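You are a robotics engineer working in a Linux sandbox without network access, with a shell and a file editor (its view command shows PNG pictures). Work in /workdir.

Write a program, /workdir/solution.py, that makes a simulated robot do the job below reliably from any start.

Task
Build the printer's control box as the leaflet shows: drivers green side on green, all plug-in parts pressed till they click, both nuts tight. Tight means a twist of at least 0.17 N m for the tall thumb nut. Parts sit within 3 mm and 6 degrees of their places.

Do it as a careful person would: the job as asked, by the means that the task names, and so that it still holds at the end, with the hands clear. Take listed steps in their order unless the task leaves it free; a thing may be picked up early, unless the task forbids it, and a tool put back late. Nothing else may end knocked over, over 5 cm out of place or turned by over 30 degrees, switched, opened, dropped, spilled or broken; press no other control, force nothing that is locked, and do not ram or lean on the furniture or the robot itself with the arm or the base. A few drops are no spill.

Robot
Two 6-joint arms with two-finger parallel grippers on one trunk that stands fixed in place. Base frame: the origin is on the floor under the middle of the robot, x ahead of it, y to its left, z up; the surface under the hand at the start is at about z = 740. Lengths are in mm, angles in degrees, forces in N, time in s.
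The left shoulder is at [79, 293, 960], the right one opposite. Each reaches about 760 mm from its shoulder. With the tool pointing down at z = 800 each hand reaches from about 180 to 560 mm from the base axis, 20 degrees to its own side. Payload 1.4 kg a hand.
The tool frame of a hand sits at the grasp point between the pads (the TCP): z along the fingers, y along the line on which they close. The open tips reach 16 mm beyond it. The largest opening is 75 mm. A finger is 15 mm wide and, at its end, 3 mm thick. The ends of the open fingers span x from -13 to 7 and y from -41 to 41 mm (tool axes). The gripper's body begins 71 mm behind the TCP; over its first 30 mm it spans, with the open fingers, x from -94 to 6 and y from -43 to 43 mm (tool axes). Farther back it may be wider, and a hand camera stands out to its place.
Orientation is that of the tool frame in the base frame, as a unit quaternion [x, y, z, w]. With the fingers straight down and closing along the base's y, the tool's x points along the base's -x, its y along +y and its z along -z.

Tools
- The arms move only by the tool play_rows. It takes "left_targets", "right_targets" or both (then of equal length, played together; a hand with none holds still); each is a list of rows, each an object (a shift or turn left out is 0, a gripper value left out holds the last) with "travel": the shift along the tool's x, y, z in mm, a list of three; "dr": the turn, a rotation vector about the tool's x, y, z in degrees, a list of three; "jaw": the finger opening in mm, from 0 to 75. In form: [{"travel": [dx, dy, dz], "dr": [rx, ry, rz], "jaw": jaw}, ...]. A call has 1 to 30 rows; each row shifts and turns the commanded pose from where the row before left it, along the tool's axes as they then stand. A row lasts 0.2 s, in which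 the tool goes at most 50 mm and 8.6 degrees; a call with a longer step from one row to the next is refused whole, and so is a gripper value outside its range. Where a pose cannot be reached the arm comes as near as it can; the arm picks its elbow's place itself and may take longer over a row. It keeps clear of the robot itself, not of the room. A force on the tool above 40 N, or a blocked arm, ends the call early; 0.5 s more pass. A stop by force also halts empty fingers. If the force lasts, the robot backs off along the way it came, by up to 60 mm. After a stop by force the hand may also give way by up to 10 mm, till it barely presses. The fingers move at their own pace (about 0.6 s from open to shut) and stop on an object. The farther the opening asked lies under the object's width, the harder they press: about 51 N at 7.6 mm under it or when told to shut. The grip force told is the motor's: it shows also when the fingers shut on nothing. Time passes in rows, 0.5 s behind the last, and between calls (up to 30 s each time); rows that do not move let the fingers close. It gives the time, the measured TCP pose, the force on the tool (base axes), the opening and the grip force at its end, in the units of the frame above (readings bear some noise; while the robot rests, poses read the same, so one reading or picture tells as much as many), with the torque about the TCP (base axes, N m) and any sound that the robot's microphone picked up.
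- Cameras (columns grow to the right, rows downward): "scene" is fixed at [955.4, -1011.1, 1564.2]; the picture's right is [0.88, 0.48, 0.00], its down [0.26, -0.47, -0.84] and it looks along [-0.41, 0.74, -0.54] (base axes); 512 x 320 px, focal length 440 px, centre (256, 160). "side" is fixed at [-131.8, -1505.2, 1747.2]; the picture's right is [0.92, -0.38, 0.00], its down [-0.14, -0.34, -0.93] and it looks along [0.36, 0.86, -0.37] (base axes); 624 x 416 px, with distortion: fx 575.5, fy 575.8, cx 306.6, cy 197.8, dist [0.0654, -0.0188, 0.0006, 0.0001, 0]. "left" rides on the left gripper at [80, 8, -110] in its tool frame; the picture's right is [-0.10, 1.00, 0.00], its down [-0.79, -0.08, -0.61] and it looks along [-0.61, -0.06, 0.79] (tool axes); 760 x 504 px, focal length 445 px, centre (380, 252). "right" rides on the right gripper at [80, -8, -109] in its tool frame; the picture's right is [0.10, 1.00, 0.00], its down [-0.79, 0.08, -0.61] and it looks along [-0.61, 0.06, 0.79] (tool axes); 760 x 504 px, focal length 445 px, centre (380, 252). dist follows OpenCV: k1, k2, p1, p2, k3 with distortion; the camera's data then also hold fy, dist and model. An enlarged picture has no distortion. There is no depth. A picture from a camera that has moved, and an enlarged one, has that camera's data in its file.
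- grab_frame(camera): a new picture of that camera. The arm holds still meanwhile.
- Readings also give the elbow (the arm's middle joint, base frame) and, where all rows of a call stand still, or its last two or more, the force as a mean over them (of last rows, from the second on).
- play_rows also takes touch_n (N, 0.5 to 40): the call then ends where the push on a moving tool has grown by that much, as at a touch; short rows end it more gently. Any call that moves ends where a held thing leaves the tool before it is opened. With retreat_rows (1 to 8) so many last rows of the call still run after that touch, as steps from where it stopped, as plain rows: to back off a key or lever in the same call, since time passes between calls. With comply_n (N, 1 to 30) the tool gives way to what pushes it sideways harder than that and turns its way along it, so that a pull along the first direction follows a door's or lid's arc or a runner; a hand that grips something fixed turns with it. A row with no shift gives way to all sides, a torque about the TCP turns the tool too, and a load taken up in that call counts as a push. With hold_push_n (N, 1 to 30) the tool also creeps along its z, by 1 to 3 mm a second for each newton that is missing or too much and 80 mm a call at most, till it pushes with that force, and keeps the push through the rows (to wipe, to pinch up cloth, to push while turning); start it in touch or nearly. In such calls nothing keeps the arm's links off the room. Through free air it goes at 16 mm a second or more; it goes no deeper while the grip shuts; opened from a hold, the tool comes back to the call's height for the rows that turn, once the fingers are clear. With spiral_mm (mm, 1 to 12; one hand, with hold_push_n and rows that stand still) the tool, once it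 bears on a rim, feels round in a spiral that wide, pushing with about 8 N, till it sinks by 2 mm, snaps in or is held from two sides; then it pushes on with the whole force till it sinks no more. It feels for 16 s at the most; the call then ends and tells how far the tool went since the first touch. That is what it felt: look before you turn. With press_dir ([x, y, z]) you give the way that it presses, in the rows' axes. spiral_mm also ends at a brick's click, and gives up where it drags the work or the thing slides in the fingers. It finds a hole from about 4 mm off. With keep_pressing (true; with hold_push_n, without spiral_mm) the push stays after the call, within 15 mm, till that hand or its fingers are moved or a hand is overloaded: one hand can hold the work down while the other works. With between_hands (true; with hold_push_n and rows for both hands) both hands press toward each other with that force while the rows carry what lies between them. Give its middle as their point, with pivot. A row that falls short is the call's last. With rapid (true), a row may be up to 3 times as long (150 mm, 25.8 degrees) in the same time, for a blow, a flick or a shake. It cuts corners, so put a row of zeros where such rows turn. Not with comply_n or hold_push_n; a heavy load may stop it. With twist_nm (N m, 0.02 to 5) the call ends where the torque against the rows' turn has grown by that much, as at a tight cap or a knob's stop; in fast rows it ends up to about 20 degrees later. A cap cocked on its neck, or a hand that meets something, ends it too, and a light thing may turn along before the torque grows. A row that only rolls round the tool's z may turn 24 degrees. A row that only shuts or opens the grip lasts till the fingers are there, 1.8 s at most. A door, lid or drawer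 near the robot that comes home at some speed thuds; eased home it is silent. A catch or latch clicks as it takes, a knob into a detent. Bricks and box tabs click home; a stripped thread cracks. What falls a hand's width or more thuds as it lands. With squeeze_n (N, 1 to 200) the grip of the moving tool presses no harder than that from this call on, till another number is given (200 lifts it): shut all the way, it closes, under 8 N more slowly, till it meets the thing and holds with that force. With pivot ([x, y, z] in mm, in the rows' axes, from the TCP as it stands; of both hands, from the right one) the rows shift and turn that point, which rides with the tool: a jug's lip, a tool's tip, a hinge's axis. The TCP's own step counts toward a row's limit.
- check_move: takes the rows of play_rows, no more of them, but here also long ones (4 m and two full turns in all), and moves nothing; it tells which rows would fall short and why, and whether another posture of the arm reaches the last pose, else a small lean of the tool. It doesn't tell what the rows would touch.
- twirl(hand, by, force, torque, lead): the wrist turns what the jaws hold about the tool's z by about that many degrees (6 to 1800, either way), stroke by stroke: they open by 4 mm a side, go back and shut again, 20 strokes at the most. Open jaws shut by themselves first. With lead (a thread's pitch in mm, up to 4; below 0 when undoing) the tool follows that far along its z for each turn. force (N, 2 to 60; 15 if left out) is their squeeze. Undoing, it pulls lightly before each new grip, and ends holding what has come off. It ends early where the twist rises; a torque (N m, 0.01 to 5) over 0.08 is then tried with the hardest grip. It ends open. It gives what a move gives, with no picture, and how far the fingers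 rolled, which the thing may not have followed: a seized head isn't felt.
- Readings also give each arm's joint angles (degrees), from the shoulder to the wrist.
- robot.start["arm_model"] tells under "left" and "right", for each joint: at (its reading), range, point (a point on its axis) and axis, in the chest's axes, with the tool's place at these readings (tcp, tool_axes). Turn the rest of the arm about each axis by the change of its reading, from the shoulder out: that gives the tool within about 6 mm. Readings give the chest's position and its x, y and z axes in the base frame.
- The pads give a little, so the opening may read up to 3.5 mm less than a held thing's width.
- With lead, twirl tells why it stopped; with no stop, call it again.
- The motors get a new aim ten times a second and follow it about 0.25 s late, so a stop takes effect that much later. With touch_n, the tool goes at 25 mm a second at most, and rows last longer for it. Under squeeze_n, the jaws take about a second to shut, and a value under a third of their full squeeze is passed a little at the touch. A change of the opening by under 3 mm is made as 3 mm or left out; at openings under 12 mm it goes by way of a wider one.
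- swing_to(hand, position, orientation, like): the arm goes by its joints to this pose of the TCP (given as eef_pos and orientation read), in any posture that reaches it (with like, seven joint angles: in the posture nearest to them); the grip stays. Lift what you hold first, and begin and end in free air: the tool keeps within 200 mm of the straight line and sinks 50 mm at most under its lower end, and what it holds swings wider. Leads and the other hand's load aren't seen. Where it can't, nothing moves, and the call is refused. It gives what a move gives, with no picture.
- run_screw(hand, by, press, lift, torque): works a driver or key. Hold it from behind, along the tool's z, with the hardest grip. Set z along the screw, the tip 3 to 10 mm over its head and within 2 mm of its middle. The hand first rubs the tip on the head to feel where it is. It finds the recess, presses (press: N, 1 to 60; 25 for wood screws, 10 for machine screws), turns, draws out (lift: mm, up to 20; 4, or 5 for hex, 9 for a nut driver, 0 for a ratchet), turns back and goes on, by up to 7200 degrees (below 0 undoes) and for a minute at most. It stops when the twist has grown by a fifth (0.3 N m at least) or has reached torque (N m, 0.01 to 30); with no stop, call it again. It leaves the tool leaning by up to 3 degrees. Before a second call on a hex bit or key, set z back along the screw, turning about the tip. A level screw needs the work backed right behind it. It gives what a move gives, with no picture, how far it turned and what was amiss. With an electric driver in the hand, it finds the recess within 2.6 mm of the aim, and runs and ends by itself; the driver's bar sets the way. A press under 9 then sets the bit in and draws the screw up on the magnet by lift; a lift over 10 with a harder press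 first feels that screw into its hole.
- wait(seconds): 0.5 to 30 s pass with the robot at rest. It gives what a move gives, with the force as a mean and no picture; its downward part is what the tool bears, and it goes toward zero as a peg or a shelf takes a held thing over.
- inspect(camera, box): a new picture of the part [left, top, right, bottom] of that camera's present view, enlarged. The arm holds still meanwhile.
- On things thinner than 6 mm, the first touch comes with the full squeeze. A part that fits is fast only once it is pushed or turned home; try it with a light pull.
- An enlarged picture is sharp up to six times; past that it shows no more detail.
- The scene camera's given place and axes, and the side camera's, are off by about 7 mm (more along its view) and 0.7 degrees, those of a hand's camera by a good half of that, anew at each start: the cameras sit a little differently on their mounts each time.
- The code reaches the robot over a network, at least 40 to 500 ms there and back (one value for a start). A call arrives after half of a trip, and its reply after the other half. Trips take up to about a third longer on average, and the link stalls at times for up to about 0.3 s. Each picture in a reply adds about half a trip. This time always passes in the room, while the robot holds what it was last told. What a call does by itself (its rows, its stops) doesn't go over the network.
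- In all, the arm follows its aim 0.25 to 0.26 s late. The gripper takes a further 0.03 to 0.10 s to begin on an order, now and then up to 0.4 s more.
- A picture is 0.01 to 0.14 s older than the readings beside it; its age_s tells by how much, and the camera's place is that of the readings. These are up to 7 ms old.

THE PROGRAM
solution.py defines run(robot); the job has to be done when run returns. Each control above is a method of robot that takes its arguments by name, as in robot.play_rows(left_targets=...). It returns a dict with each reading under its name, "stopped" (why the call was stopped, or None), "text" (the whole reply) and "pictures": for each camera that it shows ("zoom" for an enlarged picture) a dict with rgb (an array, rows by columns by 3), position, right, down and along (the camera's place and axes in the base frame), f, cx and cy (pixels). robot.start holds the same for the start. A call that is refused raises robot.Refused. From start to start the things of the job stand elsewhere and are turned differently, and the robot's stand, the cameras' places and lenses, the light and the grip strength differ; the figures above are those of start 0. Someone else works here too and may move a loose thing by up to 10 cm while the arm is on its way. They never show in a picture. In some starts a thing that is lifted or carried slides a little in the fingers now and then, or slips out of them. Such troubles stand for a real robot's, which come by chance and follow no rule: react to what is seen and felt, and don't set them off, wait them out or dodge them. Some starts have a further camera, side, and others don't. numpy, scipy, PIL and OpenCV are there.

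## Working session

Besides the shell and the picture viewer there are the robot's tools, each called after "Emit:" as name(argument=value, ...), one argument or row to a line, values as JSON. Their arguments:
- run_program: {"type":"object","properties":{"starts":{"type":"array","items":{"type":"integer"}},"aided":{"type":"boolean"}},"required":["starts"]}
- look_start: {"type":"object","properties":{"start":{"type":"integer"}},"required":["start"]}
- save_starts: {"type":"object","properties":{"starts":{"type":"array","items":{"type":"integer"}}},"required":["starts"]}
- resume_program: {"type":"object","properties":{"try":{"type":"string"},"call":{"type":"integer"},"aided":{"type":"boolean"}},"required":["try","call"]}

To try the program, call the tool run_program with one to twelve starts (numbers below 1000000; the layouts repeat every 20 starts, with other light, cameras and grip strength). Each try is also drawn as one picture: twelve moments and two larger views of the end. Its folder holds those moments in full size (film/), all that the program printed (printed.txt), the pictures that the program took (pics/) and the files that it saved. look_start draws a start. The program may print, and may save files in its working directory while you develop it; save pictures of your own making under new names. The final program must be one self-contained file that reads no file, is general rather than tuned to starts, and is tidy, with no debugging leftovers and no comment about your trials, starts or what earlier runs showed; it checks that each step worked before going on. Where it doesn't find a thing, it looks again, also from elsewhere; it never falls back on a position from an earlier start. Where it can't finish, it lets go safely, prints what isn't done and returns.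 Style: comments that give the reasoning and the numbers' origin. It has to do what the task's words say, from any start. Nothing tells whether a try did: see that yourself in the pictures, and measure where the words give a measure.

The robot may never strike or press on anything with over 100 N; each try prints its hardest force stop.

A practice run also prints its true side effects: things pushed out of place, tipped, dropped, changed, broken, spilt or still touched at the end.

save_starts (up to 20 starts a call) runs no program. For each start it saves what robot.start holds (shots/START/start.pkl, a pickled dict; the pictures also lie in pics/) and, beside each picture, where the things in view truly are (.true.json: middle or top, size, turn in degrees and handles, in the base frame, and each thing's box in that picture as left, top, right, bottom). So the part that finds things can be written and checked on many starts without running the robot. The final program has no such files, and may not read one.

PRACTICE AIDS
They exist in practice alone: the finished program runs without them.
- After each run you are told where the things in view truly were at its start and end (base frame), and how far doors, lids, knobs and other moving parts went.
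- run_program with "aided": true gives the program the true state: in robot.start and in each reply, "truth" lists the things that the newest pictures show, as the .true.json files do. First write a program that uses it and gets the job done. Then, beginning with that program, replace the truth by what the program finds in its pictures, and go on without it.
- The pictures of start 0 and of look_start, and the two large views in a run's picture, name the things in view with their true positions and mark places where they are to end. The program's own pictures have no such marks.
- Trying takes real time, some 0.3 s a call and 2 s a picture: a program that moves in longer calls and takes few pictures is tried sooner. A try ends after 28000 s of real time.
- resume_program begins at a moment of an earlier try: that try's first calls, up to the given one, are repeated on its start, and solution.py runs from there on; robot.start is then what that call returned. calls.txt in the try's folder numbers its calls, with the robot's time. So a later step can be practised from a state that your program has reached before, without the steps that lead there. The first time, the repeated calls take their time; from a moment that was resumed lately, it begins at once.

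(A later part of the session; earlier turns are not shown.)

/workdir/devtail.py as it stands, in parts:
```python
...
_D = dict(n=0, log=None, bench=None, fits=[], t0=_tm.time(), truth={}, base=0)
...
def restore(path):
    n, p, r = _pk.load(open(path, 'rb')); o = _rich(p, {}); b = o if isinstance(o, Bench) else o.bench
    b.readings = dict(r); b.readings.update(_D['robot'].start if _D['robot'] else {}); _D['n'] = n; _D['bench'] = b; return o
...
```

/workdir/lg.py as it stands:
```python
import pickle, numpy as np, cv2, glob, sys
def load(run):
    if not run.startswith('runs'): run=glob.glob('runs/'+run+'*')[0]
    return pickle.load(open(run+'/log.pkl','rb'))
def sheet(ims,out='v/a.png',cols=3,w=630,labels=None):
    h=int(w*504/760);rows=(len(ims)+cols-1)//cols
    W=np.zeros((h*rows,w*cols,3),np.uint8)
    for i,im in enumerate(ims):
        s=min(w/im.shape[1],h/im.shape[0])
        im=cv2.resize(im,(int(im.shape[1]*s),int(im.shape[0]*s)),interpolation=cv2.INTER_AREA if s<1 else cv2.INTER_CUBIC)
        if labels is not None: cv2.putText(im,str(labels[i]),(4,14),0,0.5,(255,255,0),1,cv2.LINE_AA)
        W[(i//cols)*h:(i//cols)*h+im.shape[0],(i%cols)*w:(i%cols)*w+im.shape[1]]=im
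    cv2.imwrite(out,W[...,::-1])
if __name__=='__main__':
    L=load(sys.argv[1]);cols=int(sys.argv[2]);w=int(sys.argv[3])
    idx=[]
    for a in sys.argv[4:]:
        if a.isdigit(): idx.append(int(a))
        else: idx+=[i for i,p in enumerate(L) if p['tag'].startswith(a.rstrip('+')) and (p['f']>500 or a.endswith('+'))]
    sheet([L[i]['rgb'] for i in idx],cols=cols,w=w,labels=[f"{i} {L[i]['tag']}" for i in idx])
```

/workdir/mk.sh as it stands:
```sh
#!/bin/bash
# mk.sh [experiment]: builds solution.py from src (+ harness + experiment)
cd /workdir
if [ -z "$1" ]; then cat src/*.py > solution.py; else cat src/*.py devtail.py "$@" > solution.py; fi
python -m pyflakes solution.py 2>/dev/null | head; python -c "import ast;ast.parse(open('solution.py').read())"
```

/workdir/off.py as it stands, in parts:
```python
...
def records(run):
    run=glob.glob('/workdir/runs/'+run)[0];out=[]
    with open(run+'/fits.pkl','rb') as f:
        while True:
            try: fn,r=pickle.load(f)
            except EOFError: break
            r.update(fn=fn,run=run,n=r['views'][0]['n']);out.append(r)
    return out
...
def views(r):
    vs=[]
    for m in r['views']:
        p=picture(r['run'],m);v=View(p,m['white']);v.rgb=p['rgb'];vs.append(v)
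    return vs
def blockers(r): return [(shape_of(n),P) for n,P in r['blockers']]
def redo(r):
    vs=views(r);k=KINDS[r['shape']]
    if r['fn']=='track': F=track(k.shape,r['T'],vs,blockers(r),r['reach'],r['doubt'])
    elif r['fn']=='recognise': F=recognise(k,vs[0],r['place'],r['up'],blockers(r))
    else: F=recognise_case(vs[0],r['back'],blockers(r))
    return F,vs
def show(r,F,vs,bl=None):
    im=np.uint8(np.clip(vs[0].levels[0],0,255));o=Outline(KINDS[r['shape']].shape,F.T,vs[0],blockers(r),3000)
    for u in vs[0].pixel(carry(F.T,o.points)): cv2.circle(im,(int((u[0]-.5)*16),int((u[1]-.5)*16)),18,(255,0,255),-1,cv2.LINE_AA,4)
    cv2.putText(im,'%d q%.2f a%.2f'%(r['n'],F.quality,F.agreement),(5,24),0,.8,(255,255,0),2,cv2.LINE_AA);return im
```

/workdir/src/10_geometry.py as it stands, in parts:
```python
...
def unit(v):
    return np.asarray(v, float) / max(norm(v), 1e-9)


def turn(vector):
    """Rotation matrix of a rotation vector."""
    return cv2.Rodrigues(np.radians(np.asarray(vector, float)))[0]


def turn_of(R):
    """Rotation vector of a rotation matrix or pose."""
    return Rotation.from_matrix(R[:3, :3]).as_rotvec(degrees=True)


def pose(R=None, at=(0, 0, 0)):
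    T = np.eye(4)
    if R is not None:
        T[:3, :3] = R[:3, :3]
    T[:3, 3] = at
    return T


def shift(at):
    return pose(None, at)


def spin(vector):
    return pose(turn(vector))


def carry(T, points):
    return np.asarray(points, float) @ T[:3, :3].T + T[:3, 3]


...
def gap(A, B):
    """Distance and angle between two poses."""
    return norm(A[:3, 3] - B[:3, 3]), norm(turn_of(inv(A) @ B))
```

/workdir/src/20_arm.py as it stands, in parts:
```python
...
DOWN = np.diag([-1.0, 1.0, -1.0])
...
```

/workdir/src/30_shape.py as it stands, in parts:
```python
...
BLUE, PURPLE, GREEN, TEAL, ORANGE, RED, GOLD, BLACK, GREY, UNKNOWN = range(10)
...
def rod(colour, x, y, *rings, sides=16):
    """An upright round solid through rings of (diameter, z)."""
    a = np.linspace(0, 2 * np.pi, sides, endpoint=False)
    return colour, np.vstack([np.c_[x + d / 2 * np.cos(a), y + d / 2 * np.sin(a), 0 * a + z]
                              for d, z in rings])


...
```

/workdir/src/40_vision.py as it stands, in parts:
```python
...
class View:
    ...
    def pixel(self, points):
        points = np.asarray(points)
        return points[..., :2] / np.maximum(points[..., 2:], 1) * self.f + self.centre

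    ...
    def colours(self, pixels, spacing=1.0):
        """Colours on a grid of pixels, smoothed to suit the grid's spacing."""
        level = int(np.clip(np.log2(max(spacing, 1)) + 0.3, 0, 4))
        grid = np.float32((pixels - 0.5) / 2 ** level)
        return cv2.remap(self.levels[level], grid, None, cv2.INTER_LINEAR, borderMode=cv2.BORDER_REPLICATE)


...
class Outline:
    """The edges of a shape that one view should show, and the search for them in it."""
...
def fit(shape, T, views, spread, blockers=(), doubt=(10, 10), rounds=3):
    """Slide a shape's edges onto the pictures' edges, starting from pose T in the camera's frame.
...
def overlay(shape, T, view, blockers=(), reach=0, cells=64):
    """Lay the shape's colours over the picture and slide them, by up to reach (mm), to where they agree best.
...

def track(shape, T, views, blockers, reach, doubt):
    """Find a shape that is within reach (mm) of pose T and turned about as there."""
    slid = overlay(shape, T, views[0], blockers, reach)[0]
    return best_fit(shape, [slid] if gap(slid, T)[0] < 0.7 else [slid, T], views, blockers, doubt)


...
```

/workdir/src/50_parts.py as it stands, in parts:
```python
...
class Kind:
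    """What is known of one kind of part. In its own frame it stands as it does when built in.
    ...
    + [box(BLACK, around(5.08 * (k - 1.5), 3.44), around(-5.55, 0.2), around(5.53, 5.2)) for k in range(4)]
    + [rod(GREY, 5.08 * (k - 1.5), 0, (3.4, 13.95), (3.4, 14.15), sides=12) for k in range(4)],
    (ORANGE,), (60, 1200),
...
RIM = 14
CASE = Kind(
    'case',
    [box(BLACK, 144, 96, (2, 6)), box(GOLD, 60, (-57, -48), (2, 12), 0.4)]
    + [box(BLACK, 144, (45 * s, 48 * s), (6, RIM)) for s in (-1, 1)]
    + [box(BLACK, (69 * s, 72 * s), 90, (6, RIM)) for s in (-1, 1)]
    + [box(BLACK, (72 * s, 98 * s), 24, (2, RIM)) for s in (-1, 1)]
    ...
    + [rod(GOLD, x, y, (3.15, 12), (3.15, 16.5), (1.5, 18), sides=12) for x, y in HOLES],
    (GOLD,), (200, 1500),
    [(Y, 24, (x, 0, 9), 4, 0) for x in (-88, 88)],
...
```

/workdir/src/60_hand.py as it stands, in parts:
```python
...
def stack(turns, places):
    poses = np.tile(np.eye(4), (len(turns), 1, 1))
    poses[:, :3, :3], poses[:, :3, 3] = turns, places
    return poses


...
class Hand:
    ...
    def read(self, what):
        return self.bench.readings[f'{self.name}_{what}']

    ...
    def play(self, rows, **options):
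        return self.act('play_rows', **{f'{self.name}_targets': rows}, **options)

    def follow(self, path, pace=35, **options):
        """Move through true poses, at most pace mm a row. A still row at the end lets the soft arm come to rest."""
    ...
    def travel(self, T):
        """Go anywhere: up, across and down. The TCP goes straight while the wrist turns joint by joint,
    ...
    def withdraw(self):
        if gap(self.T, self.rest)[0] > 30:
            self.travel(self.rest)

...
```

View /workdir/v/a.png

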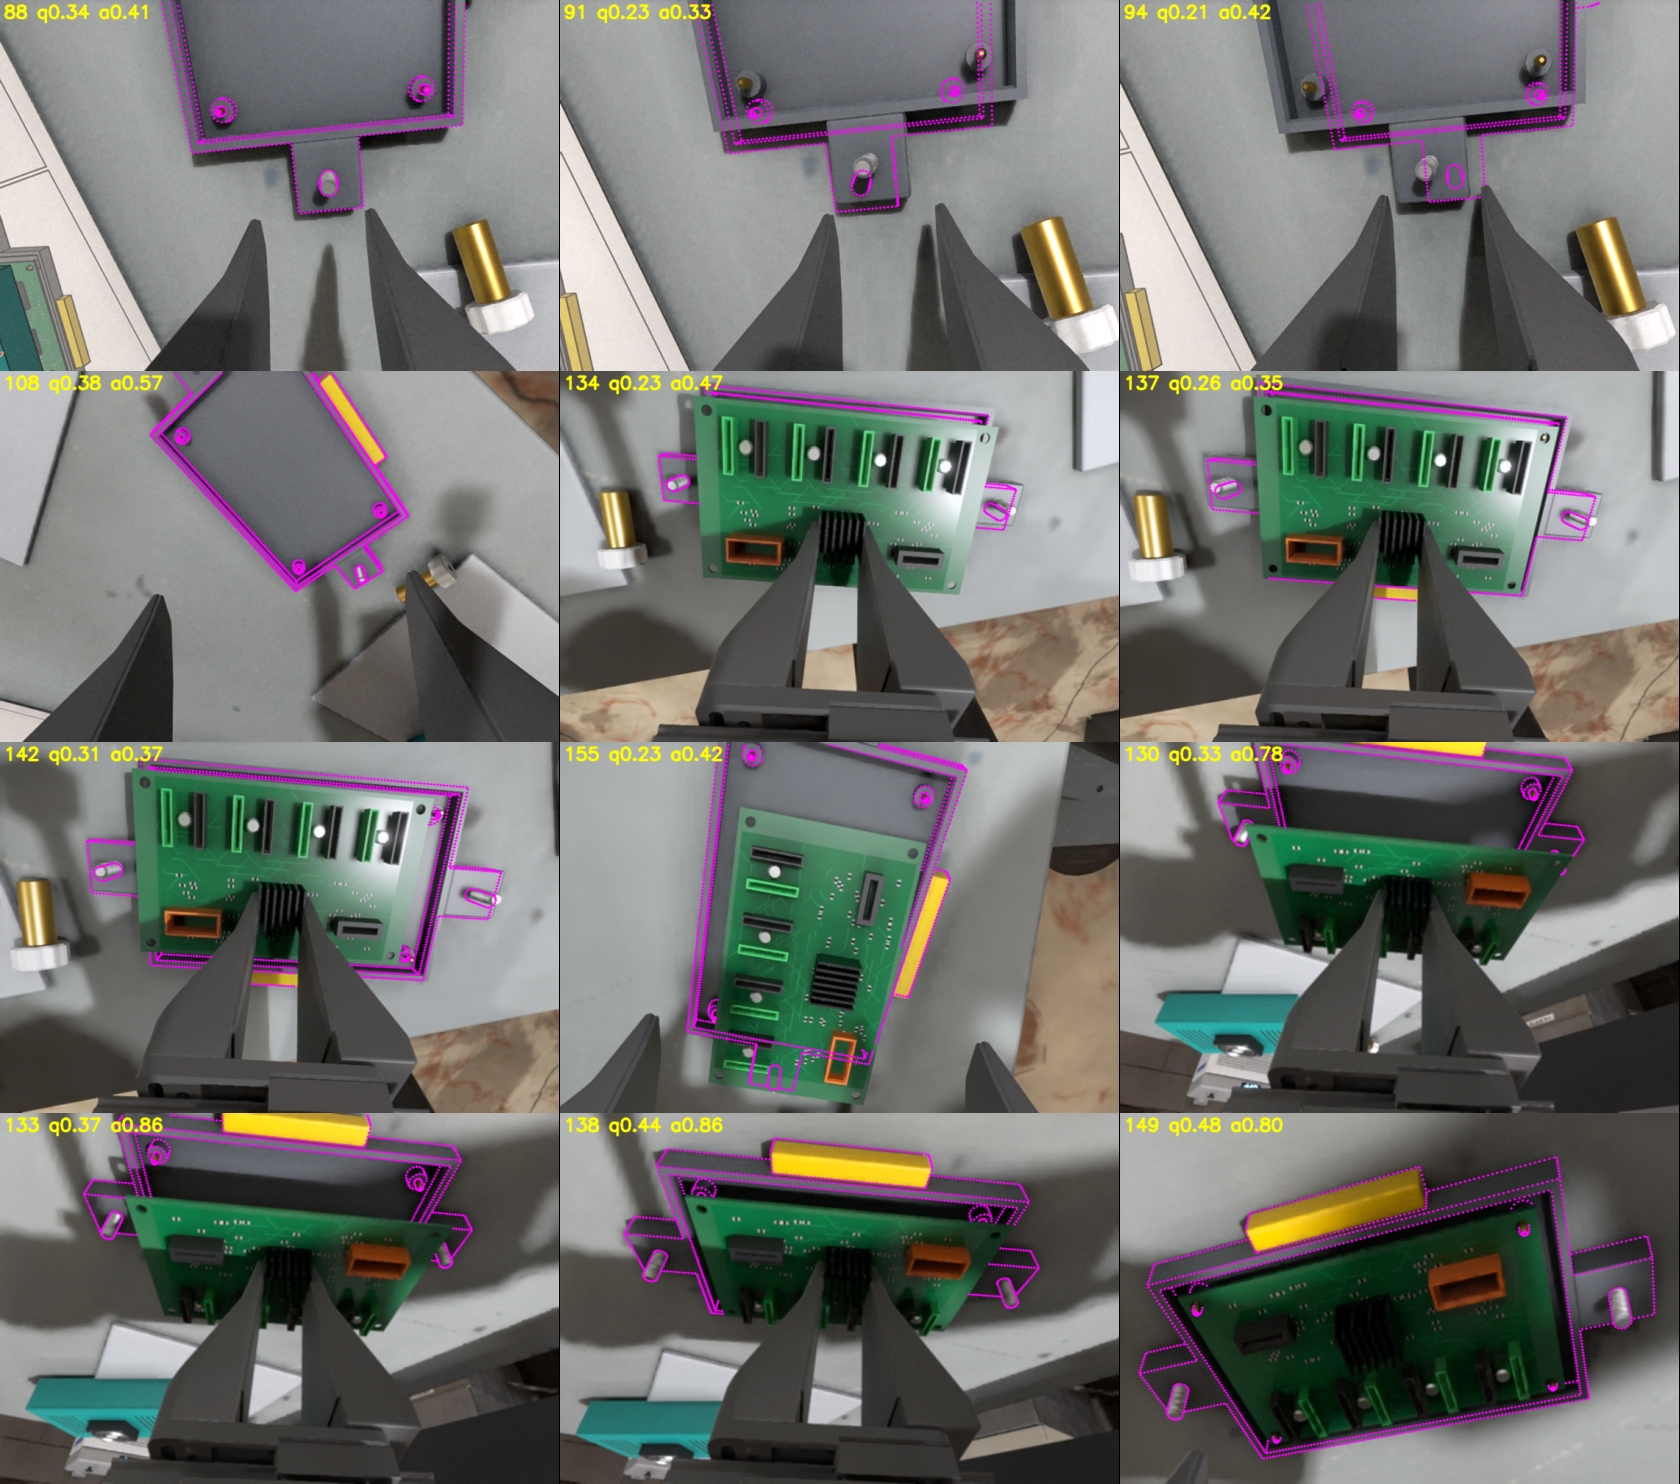

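```bash
cd /workdir; export OMP_NUM_THREADS=1; python - <<'EOF'
import re
p='/workdir/src/40_vision.py';s=open(p).read()
s=s.replace('''def track(shape, T, views, blockers, reach, doubt):
    """Find a shape that is within reach (mm) of pose T and turned about as there."""
    slid = overlay(shape, T, views[0], blockers, reach)[0]
''','''def sweep(shape, T, view, blockers, reach, count=6):
    """For a shape that lies flat and has little colour: try every shift up to reach (mm), a few
    distances and a few turns. Returns the poses at which most of its edges lie on the picture's."""
    outline = Outline(shape, T, view, blockers, 400)
    if not len(outline.points):
        return []
    middle = carry(T, outline.points.mean(0))
    cell = 0.7 * view.f / middle[2]
    n = int(reach / 0.7) + 1
    grid = np.stack(np.meshgrid(*(np.arange(size // cell) * cell for size in view.size)), -1)
    root = np.sqrt(view.colours(grid, cell) + 4)
    dx, dy = (cv2.Sobel(root, -1, *order) / 4 for order in ((1, 0), (0, 1)))
    maps = []
    for a in np.arange(8) * np.pi / 8:
        contrast = norm(np.cos(a) * dx + np.sin(a) * dy, axis=2)
        line = np.zeros((3, 3), np.uint8)
        line[1 + round(np.sin(a)), 1 + round(np.cos(a))] = line[1 - round(np.sin(a)), 1 - round(np.cos(a))] = 1
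        worth = contrast / (contrast + 0.8) * (contrast >= cv2.dilate(contrast, line))
        maps.append(np.pad(cv2.GaussianBlur(worth, (0, 0), 1), n))
    windows = np.lib.stride_tricks.sliding_window_view(np.array(maps), (2 * n + 1,) * 2, (1, 2))
    across = np.cross(carry(T, outline.points), outline.tangents @ T[:3, :3].T)
    ways = np.int32(np.round(np.arctan2(across[:, 1], across[:, 0]) * 8 / np.pi)) % 8
    found = []
    for farther, yaw in itertools.product(np.arange(-7.5, 8, 1.5), np.arange(-2.4, 2.5, 0.6)):
        P = shift(middle + farther * unit(middle)) @ spin(yaw * T[:3, 2]) @ shift(-middle) @ T
        u, v = np.clip(np.int32(np.round(view.pixel(carry(P, outline.points)) / cell)), 0, np.array(grid.shape[1::-1]) - 1).T
        score = np.tensordot(outline.weights, windows[ways, v, u], 1)
        for peak in np.flatnonzero((score == cv2.dilate(score, np.ones((5, 5)))) & (score > 0.9 * score.max())):
            row, column = divmod(peak, 2 * n + 1)
            found.append((score[row, column], shift([0.7 * (column - n), 0.7 * (row - n), 0]) @ P))
    best = []
    for _, P in sorted(found, key=lambda item: -item[0]):
        if len(best) < count and all(max(gap(P, other)) > 2.5 for other in best):
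            best.append(P)
    return best


def track(shape, T, views, blockers, reach, doubt):
    """Find a shape that is within reach (mm) of pose T and turned about as there."""
    slid = overlay(shape, T, views[0], blockers, reach)[0]
''')
open(p,'w').write(s)
p='/workdir/src/50_parts.py';s=open(p).read()
a=s.index("CASE = Kind(");b=s.index("(GOLD,), (200, 1500)")
t=s[a:b].replace('rod(GREY','rod(UNKNOWN').replace('BLACK','GREY');s=s[:a]+t+s[b:]
open(p,'w').write(s)
EOF
cat > /tmp/c1.py <<'EOF'
import sys;sys.path.insert(0,'/workdir')
from off import *
import time
from lg import sheet
rs=[r for run in ('010_start0','010_start13') for r in records(run) if r['shape']=='case']
ims=[]
for r in rs:
    vs=views(r);bl=blockers(r)
    if r['fn']=='case': F=redo(r)[0];print(r['n'],r['q'],r['a'],F.quality,F.agreement);continue
    T=r['T'];t=time.time()
    if r['n'] in (91,94) and 'start0' in r['run']: T=T@inv(out)@prev
    if r['n'] in (108,134,137,142,155) and 'start0' in r['run']: T=T@shift([0,0,12 if r['n']>108 else 0])
    st=sweep(CASE.shape,T,vs[0],bl,25 if r['n']==108 else 12);t1=time.time()-t
    fs=[fit(CASE.shape,P,vs,1.2,bl,((3,3,3),(1,1,1))) for P in st]
    print(r['n'],'%.1fs %.1f'%(t1,time.time()-t),['%.2f'%F.quality for F in fs]);fs.sort(key=lambda F:-F.quality)
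    print('    ',[('%.2f'%F.quality,(inv(T)@F.T)[:3,3],turn_of(inv(T)@F.T)) for F in fs[:3]])
    F=fs[0];F.agreement=overlay(CASE.shape,F.T,vs[0],bl)[1];prev=F.T;out=r['out'] if r['n']==88 else r['T'];ims.append(show(r,F,vs))
sheet(ims,'/workdir/v/a.png',3,560)
EOF
python /tmp/c1.py 2>&1 | sed 's/array//g'
```

```text
49 0.026063963912168 0.15184128 0.14403244884243893 0.88837236
50 0.05017969371433934 0.26333308 0.14851565856268423 0.92274445
66 0.46690146512600444 0.7240963 0.5858472734114485 0.93866146
88 0.1s 0.9 ['0.57', '0.57', '0.57', '0.48', '0.40', '0.57']
     [('0.57', ([-4.78, -3.27, -0.23]), ([-0.15, -0.05,  0.5 ])), ('0.57', ([-4.72, -3.3 ,  0.01]), ([-0.09, -0.26,  0.47])), ('0.57', ([-4.66, -3.3 ,  0.29]), ([-0.11, -0.5 ,  0.47]))]
91 0.1s 0.9 ['0.69', '0.69', '0.69', '0.38', '0.68', '0.44']
     [('0.69', ([ 3.95,  2.6 , -2.46]), ([-0.14, -0.17, -0.39])), ('0.69', ([ 3.93,  2.63, -2.65]), ([-0.06, -0.07, -0.38])), ('0.69', ([ 3.96,  2.59, -2.31]), ([-0.21, -0.25, -0.39]))]
94 0.1s 0.8 ['0.63', '0.63', '0.48', '0.50', '0.63', '0.48']
     [('0.63', ([ 2.49, -2.04, -0.61]), ([-0.06,  0.09, -0.28])), ('0.63', ([ 2.54, -2.05, -0.35]), ([-0.13, -0.11, -0.28])), ('0.63', ([ 2.59, -2.04, -0.09]), ([-0.23, -0.31, -0.26]))]
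108 0.8s 1.5 ['0.57', '0.45', '0.48', '0.45', '0.45', '0.58']
     [('0.58', ([  9.21, -15.04,  -8.45]), ([ 0.81, -0.52, -1.35])), ('0.57', ([  8.93, -15.17,  -9.43]), ([ 0.73, -0.11, -1.58])), ('0.48', ([  8.91, -11.58, -13.43]), ([ 0.  ,  0.08, -0.94]))]
134 0.1s 0.6 ['0.65', '0.62', '0.61', '0.64', '0.58', '0.63']
     [('0.65', ([ 3.32, -0.29,  2.43]), ([0.18, 0.14, 0.26])), ('0.64', ([ 3.7 , -0.33,  3.3 ]), ([0.14, 0.12, 0.25])), ('0.63', ([ 2.59, -0.31,  3.72]), ([0.36, 0.09, 0.29]))]
137 0.2s 0.8 ['0.57', '0.43', '0.44', '0.57', '0.57', '0.37']
     [('0.57', ([4.59, 1.41, 2.77]), ([-0.59,  0.03,  0.24])), ('0.57', ([4.53, 1.37, 3.06]), ([-0.68,  0.14,  0.27])), ('0.57', ([4.5 , 1.37, 3.02]), ([-0.69,  0.09,  0.27]))]
142 0.2s 0.8 ['0.53', '0.46', '0.39', '0.42', '0.44', '0.44']
     [('0.53', ([ 6.93,  1.98, -0.1 ]), ([-0.94, -0.07,  0.02])), ('0.46', ([4.13, 2.06, 0.37]), ([0.12, 0.02, 0.03])), ('0.44', ([ 6.06,  2.41, -2.71]), ([-0.06,  0.23,  0.02]))]
155 0.2s 1.0 ['0.45', '0.33', '0.34', '0.46', '0.44', '0.31']
     [('0.46', ([4.3 , 2.82, 3.3 ]), ([0.04, 0.3 , 0.19])), ('0.45', ([4.33, 2.82, 3.55]), ([-0.07,  0.31,  0.22])), ('0.44', ([4.47, 2.82, 2.07]), ([-0.3 , -0.39,  0.12]))]
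47 0.4047914900959451 0.6539535 0.66799094353325 0.9873419
130 0.2s 0.7 ['0.49', '0.39', '0.38', '0.48', '0.45', '0.37']
     [('0.49', ([ 0.91, -2.36,  1.69]), ([0.35, 0.  , 0.2 ])), ('0.48', ([ 0.93, -2.49,  1.91]), ([0.38, 0.06, 0.18])), ('0.45', ([ 1.97, -1.09, -1.24]), ([ 0.24, -0.1 ,  0.26]))]
133 0.1s 0.7 ['0.49', '0.38', '0.44', '0.40', '0.38', '0.34']
     [('0.49', ([ 0.47, -2.46, -0.43]), ([ 0.27,  0.09, -0.03])), ('0.44', ([ 1.42, -1.31, -2.92]), ([ 0.06, -0.22, -0.14])), ('0.40', ([-0.95, -1.13, -2.99]), ([0.23, 0.25, 0.03]))]
138 0.1s 0.7 ['0.51', '0.43', '0.41', '0.50', '0.38', '0.43']
     [('0.51', ([-0.26,  0.12,  0.17]), ([ 0.11, -0.01, -0.22])), ('0.50', ([-0.22,  0.19,  0.06]), ([ 0.09,  0.01, -0.22])), ('0.43', ([-1.41, -1.32,  2.46]), ([ 0.16,  0.24, -0.12]))]
149 0.1s 0.9 ['0.45', '0.50', '0.44', '0.44', '0.46', '0.49']
     [('0.50', ([2.14, 0.25, 1.37]), ([ 0.54, -0.04,  0.17])), ('0.49', ([2.19, 0.22, 1.4 ]), ([0.53, 0.  , 0.19])), ('0.46', ([ 5.39,  3.46, -4.11]), ([ 0.09, -0.11,  0.12]))]
```

View /workdir/v/a.png

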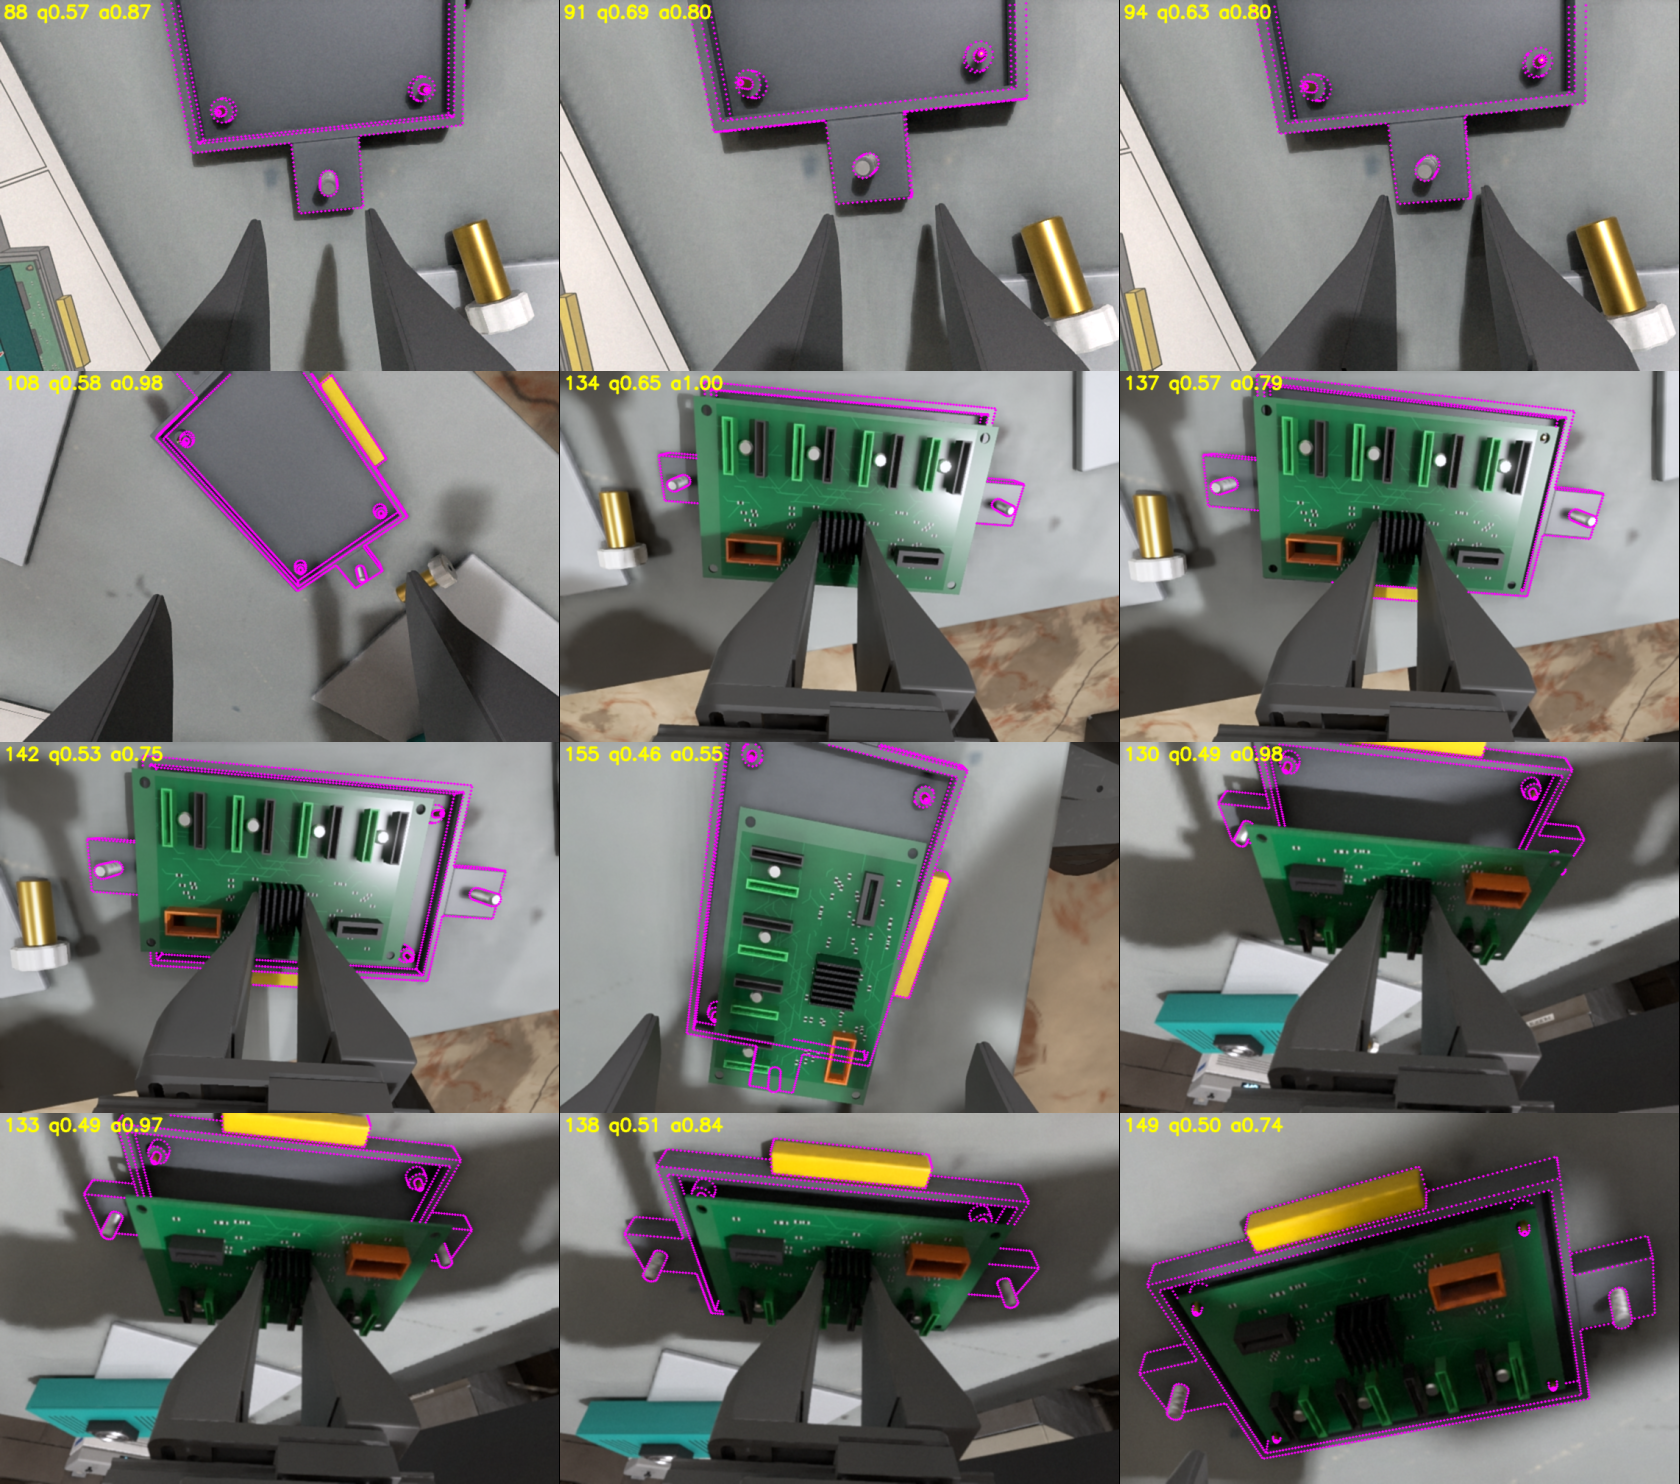

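```bash
cd /workdir; cat > ex/i2.py <<'EOF'
def run(robot):
    _D['robot']=robot
    job=restore('/workdir/runs/010_start13/ck/203.pkl');bench=job.bench
    out=open('steps.txt','w')
    def st(hand,d,n=1,still=1,**k):
        T=hand.reading;q=hand.q
        hand.play([{'travel':(np.array(d)/n).tolist()}]*n+[{}]*still,**k)
        print(hand.name[0],np.array(d,float),k or '','->',(inv(T)@hand.reading)[:3,3],turn_of(inv(T)@hand.reading),np.round(hand.q-q,2).tolist(),file=out,flush=True)
    l,r=bench.hands
    l.follow([shift(90*Z)@l.T])
    for hand in (l,r):
        if hand is r:
            l.withdraw();r.travel(pose(turn(50*Z)@turn(-15*Y)@DOWN,[390,95,900]))
        for i in range(6): st(hand,[0,0,2.])
        st(hand,[0,0,0],still=5)
        for i in range(6): st(hand,[0.6,0,0])
        for i in range(6): st(hand,[0,0.6,0])
        for i in range(4): st(hand,[0,-1,1.5])
        for i in range(4): st(hand,[-1,0,1.5])
        for i in range(3): st(hand,[0,0,0],still=1,hold_push_n=3)
        st(hand,[0,0,-6]);st(hand,[0,0,6]);st(hand,[0,0,-6]);st(hand,[0,0,6]);st(hand,[0,0,-6],3);st(hand,[0,0,6],6)
        st(hand,[0,0,0],still=5)
EOF
./mk.sh ex/i2.py
```

```text
(no output)
```

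Emit:
resume_program(
  try="010_start13",
  call=203,
)

```text
start 13: the program ran to its end; ended at 475 s after 77 calls; force stops 0; side effects: control driver1 is still touched; picture: runs/013_start13/film.png
truly, at the start (base frame, mm): controller case middle [391.0, 101.0, 754.0], turned 33.0 degrees; controller card middle [419.0, -131.0, 757.0], turned -46.0 degrees; fan hood middle [371.0, 417.0, 768.0], turned -138.0 degrees; motor driver middle [235.0, -318.0, 757.0], turned -139.0 degrees; motor driver middle [278.0, -297.0, 757.0], turned 117.0 degrees; motor driver middle [174.0, -211.0, 748.0], turned 149.0 degrees; motor driver middle [330.0, -292.0, 758.0], turned -91.0 degrees; flat fuse middle [206.0, -121.0, 746.0], turned 1.0 degrees; terminal block middle [234.0, -269.0, 751.0], turned 166.0 degrees; tall thumb nut middle [204.0, 214.0, 750.0], turned 52.0 degrees; tall thumb nut middle [223.0, 396.0, 753.0], turned -109.0 degrees; circuit parts board middle [310.0, -180.0, 747.0], turned -90.0 degrees; fan hood board middle [314.0, 406.0, 743.0], turned -82.0 degrees; control box leaflet middle [643.0, 130.0, 873.0], turned -92.0 degrees
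truly, at the end (base frame, mm): controller case middle [391.0, 101.0, 754.0], turned 33.0 degrees; controller card middle [389.0, 105.0, 761.0], turned 33.0 degrees; fan hood middle [371.0, 417.0, 768.0], turned -138.0 degrees; motor driver middle [235.0, -318.0, 757.0], turned -139.0 degrees; motor driver middle [243.0, 436.0, 949.0], turned 91.0 degrees; motor driver middle [174.0, -211.0, 748.0], turned 149.0 degrees; motor driver middle [330.0, -292.0, 758.0], turned -91.0 degrees; flat fuse middle [206.0, -121.0, 746.0], turned 1.0 degrees; terminal block middle [234.0, -269.0, 751.0], turned 166.0 degrees; tall thumb nut middle [204.0, 214.0, 750.0], turned 52.0 degrees; tall thumb nut middle [223.0, 396.0, 753.0], turned -109.0 degrees; fan hood board middle [314.0, 406.0, 743.0], turned -82.0 degrees; control box leaflet middle [643.0, 130.0, 873.0], turned -92.0 degrees; circuit parts board middle [310.0, -180.0, 747.0], turned -90.0 degrees
```

```bash
cd /workdir; cat runs/013_start13/steps.txt | sed 's/  */ /g; s/\[ /[/g; s/ \]/]/g'
```

```text
l [0. 0. 2.] -> [-0. -0.1 -0.2] [0. -0. 0.] [0.02, -0.02, -0.02, 0.04, 0.0, 0.02]
l [0. 0. 2.] -> [0.3 -0.7 0.9] [0. -0. 0.] [0.08, -0.04, 0.28, -0.23, 0.0, 0.08]
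l [0. 0. 2.] -> [-0.1 -0.2 1.2] [0. -0. 0.] [0.03, 0.09, 0.15, -0.24, 0.0, 0.03]
l [0. 0. 2.] -> [-0.1 0.6 1.8] [0. -0.2 -0.] [-0.13, 0.05, 0.33, -0.51, -0.09, -0.13]
l [0. 0. 2.] -> [-0.5 -0. 1.5] [-0.1 -0.1 -0.] [0.03, 0.1, 0.19, -0.4, 0.02, 0.03]
l [0. 0. 2.] -> [0.5 -0. 1.4] [0. -0. 0.] [-0.03, 0.01, 0.32, -0.33, -0.0, -0.03]
l [0. 0. 0.] -> [-0. 0. 0.] [0.1 0.1 0.] [-0.01, 0.1, -0.14, 0.15, -0.02, -0.01]
l [0.6 0. 0.] -> [0.1 0.3 0.7] [-0. 0. -0.1] [-0.06, 0.05, 0.1, -0.14, 0.0, 0.04]
l [0.6 0. 0.] -> [1.8 0.3 1.5] [-0. 0.2 0.] [-0.09, -0.11, 0.55, -0.31, 0.09, -0.09]
l [0.6 0. 0.] -> [1.4 -1.2 0.5] [0.1 0.2 0.1] [0.09, -0.1, 0.32, 0.0, -0.04, -0.0]
l [0.6 0. 0.] -> [-0.2 0.6 0.1] [-0.1 -0.1 -0.1] [-0.08, -0.02, 0.04, -0.13, 0.02, 0.02]
l [0.6 0. 0.] -> [0. 0. 0.] [-0. -0. -0.] [0.0, 0.0, 0.0, 0.0, 0.0, 0.0]
l [0.6 0. 0.] -> [1. -0.1 0.5] [0.1 0.1 0.] [-0.05, -0.06, 0.23, -0.06, -0.02, -0.04]
l [0. 0.6 0.] -> [0. 0.1 0.] [-0. -0. -0.] [-0.02, 0.0, -0.0, 0.0, -0.0, -0.02]
l [0. 0.6 0.] -> [-0. 0. 0.] [-0. -0. -0.] [0.0, 0.0, 0.0, 0.0, 0.0, 0.0]
l [0. 0.6 0.] -> [-0.3 1. -0.5] [-0.1 -0.1 -0.2] [-0.14, -0.01, -0.12, 0.02, 0.02, 0.02]
l [0. 0.6 0.] -> [0.2 1.2 0.] [-0. -0. 0.] [-0.18, 0.04, -0.06, 0.01, -0.0, -0.18]
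l [0. 0.6 0.] -> [-0. 0. 0.] [-0. -0. 0.] [0.0, 0.0, 0.0, 0.0, 0.0, 0.0]
l [0. 0.6 0.] -> [-0.3 1.4 -0.3] [-0.1 -0.1 -0.] [-0.17, 0.01, -0.13, 0.0, 0.02, -0.17]
l [0. -1. 1.5] -> [-0.4 -1.4 0.1] [0. -0. 0.3] [0.25, -0.02, 0.08, -0.05, 0.0, -0.01]
l [0. -1. 1.5] -> [-0.3 -0.6 0.5] [0. -0. 0.] [0.1, 0.07, 0.02, -0.08, 0.0, 0.1]
l [0. -1. 1.5] -> [-0. -0.4 2.2] [-0.1 -0.1 -0.] [0.05, 0.05, 0.44, -0.6, 0.02, 0.05]
l [0. -1. 1.5] -> [-0.1 -1.7 1.5] [0. -0. 0.3] [0.26, 0.03, 0.35, -0.37, 0.0, 0.01]
l [-1. 0. 1.5] -> [0. 0.3 0.8] [-0. -0. 0.] [-0.05, 0.08, 0.07, -0.15, -0.0, -0.05]
l [-1. 0. 1.5] -> [-0.6 -0.4 1.5] [0.1 0.1 0.] [0.07, 0.31, -0.09, -0.1, -0.02, 0.07]
l [-1. 0. 1.5] -> [-1.5 0.2 1.2] [-0. -0. 0.] [0.03, 0.39, -0.32, -0.08, 0.0, 0.03]
l [-1. 0. 1.5] -> [-0.7 -0.1 1.3] [-0. -0. 0.2] [0.06, 0.22, -0.02, -0.2, 0.0, -0.1]
l [0. 0. 0.] {'hold_push_n': 3} -> [-0.1 0.3 2.2] [0. -0.2 -0.2] [-0.1, 0.11, 0.34, -0.58, -0.09, 0.05]
l [0. 0. 0.] {'hold_push_n': 3} -> [-0.4 -0.2 2.6] [-0. -0. 0.] [0.04, 0.27, 0.21, -0.48, 0.0, 0.04]
l [0. 0. 0.] {'hold_push_n': 3} -> [1.1 0. 3.2] [-0. 0.2 0.] [-0.03, 0.18, 0.54, -0.58, 0.09, -0.03]
l [0. 0. -6.] -> [-1.4 -0.4 -2.9] [-0. -0. 0.2] [0.15, -0.02, -0.68, 0.7, 0.0, -0.01]
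l [0. 0. 6.] -> [-0.7 0.4 2.9] [0. -0.2 -0.2] [-0.1, 0.28, 0.24, -0.65, -0.09, 0.06]
l [0. 0. -6.] -> [-0.2 0.3 -4.1] [-0. -0. 0.] [-0.02, -0.3, -0.54, 0.83, -0.0, -0.02]
l [0. 0. 6.] -> [0. 0.6 3.1] [-0.2 -0. -0.1] [-0.05, 0.22, 0.41, -0.72, 0.13, 0.04]
l [0. 0. -6.] -> [0.6 -0.2 -3.1] [0.2 0. -0.] [-0.05, -0.32, -0.26, 0.67, -0.14, -0.04]
l [0. 0. 6.] -> [1. -0.8 3.4] [-0. 0.2 0.1] [0.11, 0.17, 0.6, -0.63, 0.09, 0.01]
l [0. 0. 0.] -> [0. -0. 0.] [-0. -0. 0.] [0.0, 0.0, 0.0, 0.0, 0.0, 0.0]
r [0. 0. 2.] -> [2.4 -0.9 2.1] [0. 0.5 -0.1] [-0.08, -0.01, 0.61, -0.07, -0.04, -0.13]
r [0. 0. 2.] -> [-2. 0.7 1.2] [0. -0.4 0.1] [0.07, 0.34, -0.47, -0.24, 0.09, 0.12]
r [0. 0. 2.] -> [1.8 -1. 3.4] [-0. 0.4 0.] [-0.12, 0.03, 0.79, -0.45, -0.09, -0.06]
r [0. 0. 2.] -> [-0.4 0.3 0.7] [0. -0.1 -0.3] [0.05, 0.03, 0.08, -0.22, 0.03, -0.21]
r [0. 0. 2.] -> [-0.7 0.2 3.] [0. -0. 0.] [0.01, 0.6, -0.52, -0.08, 0.0, 0.01]
r [0. 0. 2.] -> [0.6 -0.3 1.6] [0. -0. 0.] [-0.03, -0.22, 0.81, -0.59, -0.01, -0.03]
r [0. 0. 0.] -> [-0. -0. -0.1] [0. -0. 0.] [0.0, 0.01, -0.04, 0.03, 0.0, 0.0]
r [0.6 0. 0.] -> [1.7 0. 2.3] [0.1 0.3 -0.] [0.04, -0.01, 0.61, -0.29, 0.11, 0.03]
r [0.6 0. 0.] -> [1.2 -0.1 0.5] [-0. 0.1 0.] [-0.02, -0.34, 0.82, -0.38, -0.06, -0.01]
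r [0.6 0. 0.] -> [-0.1 0.1 -0.1] [0. 0. 0.] [0.01, 0.05, -0.11, 0.06, 0.0, 0.01]
r [0.6 0. 0.] -> [1.5 1. -0.4] [-0. 0. -0.1] [0.13, -0.7, 1.33, -0.62, 0.02, 0.02]
r [0.6 0. 0.] -> [-0.2 -1.2 -0.] [0. -0. 0.] [-0.14, 0.05, -0.11, 0.06, -0.03, -0.13]
r [0.6 0. 0.] -> [1.1 0.4 0.8] [-0. 0.1 0.] [0.04, -0.23, 0.68, -0.35, -0.04, 0.05]
r [0. 0.6 0.] -> [0. 0. 0.] [-0. 0. -0.] [0.0, 0.0, 0.0, 0.0, 0.0, 0.0]
r [0. 0.6 0.] -> [0. 0. 0.] [-0. 0. -0.] [0.0, 0.0, 0.0, 0.0, 0.0, 0.0]
r [0. 0.6 0.] -> [0.3 1.2 0.2] [0.1 -0.1 -0.1] [0.19, -0.14, 0.33, -0.23, 0.19, 0.06]
r [0. 0.6 0.] -> [0. 0.7 -0.4] [-0.2 0. -0.] [0.03, 0.06, -0.2, 0.18, -0.15, 0.01]
r [0. 0.6 0.] -> [0. -0. 0.] [-0. -0. -0.] [0.0, 0.0, 0.0, 0.0, 0.0, 0.0]
r [0. 0.6 0.] -> [0. 0.7 0.2] [0. -0.1 -0.1] [0.1, -0.16, 0.36, -0.29, 0.06, -0.02]
r [0. -1. 1.5] -> [0.2 -0.7 1.7] [0. -0. 0.1] [-0.09, 0.01, 0.37, -0.39, -0.01, 0.02]
r [0. -1. 1.5] -> [-0.5 -1.2 0.6] [0. -0.1 0.] [-0.13, 0.04, 0.01, -0.15, 0.02, -0.09]
r [0. -1. 1.5] -> [-1.3 -0.4 -0.2] [-0. -0.2 0.1] [-0.07, 0.24, -0.56, 0.16, -0.05, 0.04]
r [0. -1. 1.5] -> [-0.5 0.1 0.6] [-0.1 -0.1 0.] [-0.02, -0.03, 0.15, -0.28, -0.05, -0.01]
r [-1. 0. 1.5] -> [-1.2 -0.4 2.4] [0. -0.1 -0.] [-0.05, 0.53, -0.53, -0.12, 0.04, -0.1]
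r [-1. 0. 1.5] -> [-0.3 -0.5 1.4] [0. 0. 0.1] [-0.07, 0.24, -0.16, -0.07, 0.0, 0.08]
r [-1. 0. 1.5] -> [-2.5 -0.5 1.5] [-0. -0.3 0.] [-0.08, 0.79, -1.29, 0.25, -0.02, -0.08]
r [-1. 0. 1.5] -> [-1.5 0.1 1.6] [0. -0.1 -0.] [0.02, 0.63, -0.94, 0.2, 0.05, -0.04]
r [0. 0. 0.] {'hold_push_n': 3} -> [1.7 -0.2 2.4] [0.1 0.4 0.] [-0.01, 0.27, 0.1, 0.06, 0.05, 0.04]
r [0. 0. 0.] {'hold_push_n': 3} -> [-0.9 0.1 1.5] [-0.1 -0.1 0.] [-0.01, 0.26, -0.22, -0.2, -0.05, -0.01]
r [0. 0. 0.] {'hold_push_n': 3} -> [1. -0.4 3.8] [0. 0.3 -0.1] [-0.04, 0.37, 0.16, -0.27, -0.03, -0.14]
r [0. 0. -6.] -> [-0.9 0.2 -3.7] [-0.1 -0.2 -0.] [0.02, -0.25, -0.37, 0.46, -0.05, -0.02]
r [0. 0. 6.] -> [0.6 0.2 3.4] [0.1 0.1 0.] [0.04, 0.14, 0.5, -0.57, 0.12, 0.07]
r [0. 0. -6.] -> [0.3 -0.4 -2.6] [-0. -0. 0.] [-0.04, -0.42, 0.26, 0.16, -0.01, -0.03]
r [0. 0. 6.] -> [-0.5 -0.1 2.] [-0. -0. 0.] [-0.02, 0.46, -0.47, 0.01, -0.01, -0.02]
r [0. 0. -6.] -> [-1.7 0.2 -3.4] [-0. -0.3 0.1] [0.01, -0.01, -0.8, 0.54, 0.02, 0.07]
r [0. 0. 6.] -> [2. 0.1 4.1] [0. 0.3 -0.1] [0.01, -0.05, 1.1, -0.78, -0.01, -0.05]
r [0. 0. 0.] -> [0. -0. 0.] [-0. -0. 0.] [0.0, 0.0, 0.0, 0.0, 0.0, 0.0]
```

```bash
cd /workdir; grep -n "def sweep" src/40_vision.py; ls runs/010_start0/fits | grep -i "hood\|terminal"; ls runs/010_start13/fits | grep -i "hood\|terminal"; ls runs/009_start1/fits runs/009_start5/fits runs/009_start12/fits | grep -i "hood\|terminal"; ls v; cat shots/0/pics/000_scene.true.json | head -c 1500
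```

```text
213:def sweep(shape, T, view, blockers, reach, count=6):
0051_new_hood.jpg
0052_new_terminal_block.jpg
0053_new_terminal_block.jpg
0058_new_terminal_block.jpg
0059_new_terminal_block.jpg
0070_new_terminal_block.jpg
0048_new_hood.jpg
0071_new_terminal_block.jpg
0078_new_hood.jpg
0044_new_hood.jpg
0045_new_terminal_block.jpg
0063_new_hood.jpg
0052_new_terminal_block.jpg
0062_new_terminal_block.jpg
0078_new_hood.jpg
0044_new_hood.jpg
0046_new_terminal_block.jpg
a.png
b.png
card.pkl
card2.pkl
cardP.pkl
case.pkl
case2.pkl
case3.pkl
caseT.pkl
caseT2.pkl
drv.pkl
fingers.pkl
fuse.pkl
hood.pkl
hood2.pkl
k15.pkl
k17.pkl
k19.pkl
k2.pkl
nut.pkl
scenes0.png
scenes1.png
term.pkl
{"time_s": 0.0, "things": [{"name": "controller case", "centre": [560.0, 50.0, 754.0], "size": [196.0, 105.0, 29.0], "yaw": -90.0, "tilt": 0, "foot_top_z": [740.0, 769.0], "box": [285, 174, 331, 212]}, {"name": "controller card", "centre": [543.0, -188.0, 760.0], "size": [128.0, 80.0, 18.0], "yaw": -13.0, "tilt": 9, "foot_top_z": [740.0, 780.0], "box": [241, 215, 294, 254]}, {"name": "fan hood", "centre": [494.0, 377.0, 768.0], "size": [194.0, 96.0, 45.0], "yaw": -105.0, "tilt": 0, "foot_top_z": [746.0, 791.0], "box": [303, 125, 347, 154]}, {"name": "motor driver", "centre": [449.0, -290.0, 757.0], "size": [16.0, 20.0, 23.0], "yaw": -75.0, "tilt": 180, "foot_top_z": [746.0, 769.0], "box": [214, 238, 223, 248]}, {"name": "motor driver", "centre": [406.0, -347.0, 757.0], "size": [16.0, 20.0, 23.0], "yaw": -7.0, "tilt": 180, "foot_top_z": [746.0, 769.0], "box": [188, 245, 198, 256]}, {"name": "motor driver", "centre": [450.0, -318.0, 757.0], "size": [16.0, 20.0, 23.0], "yaw": 61.0, "tilt": 180, "foot_top_z": [746.0, 769.0], "box": [208, 244, 217, 255]}, {"name": "motor driver", "centre": [572.0, -282.0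, 748.0], "size": [16.0, 20.0, 23.0], "yaw": -150.0, "tilt": 96, "foot_top_z": [739.0, 757.0], "box": [256, 255, 265, 265]}, {"name": "flat fuse", "centre": [362.0, -220.0, 749.0], "size": [19.0, 5.0, 19.0], "yaw": -52.0, "tilt": 114, "foot_top_z": [740.0, 758.0]}, {"name": "terminal block", "centre": [401.0, -269.0, 757.0], "size": [22.0, 11.0, 22.0], "yaw": -86.0, "tilt": 0, "foo
```

```bash
cd /workdir; export OMP_NUM_THREADS=1; python - <<'EOF'
import cv2,glob,json,numpy as np
from lg import sheet
# close views of the leaflet and hoods among the pictures of earlier runs
ims=[];lab=[]
for f in ['runs/010_start0/fits/0051_new_hood.jpg','runs/010_start13/fits/0078_new_hood.jpg']+glob.glob('runs/009_start1/fits/*hood*')+glob.glob('runs/009_start12/fits/*hood*')[-1:]+['runs/010_start0/fits/0070_new_terminal_block.jpg','runs/010_start13/fits/0071_new_terminal_block.jpg']:
    ims.append(cv2.imread(f)[...,::-1].copy());lab.append('')
sheet(ims,'v/a.png',3,560,lab)
EOF
ls runs/002_start0/pics | head -40
```

```text
000_left.json
000_left.png
000_right.json
000_right.png
000_scene.json
000_scene.png
000_side.json
000_side.png
002_left.json
002_left.png
003_zoom.json
003_zoom.png
004_zoom.json
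004_zoom.png
005_zoom.json
005_zoom.png
006_zoom.json
006_zoom.png
```

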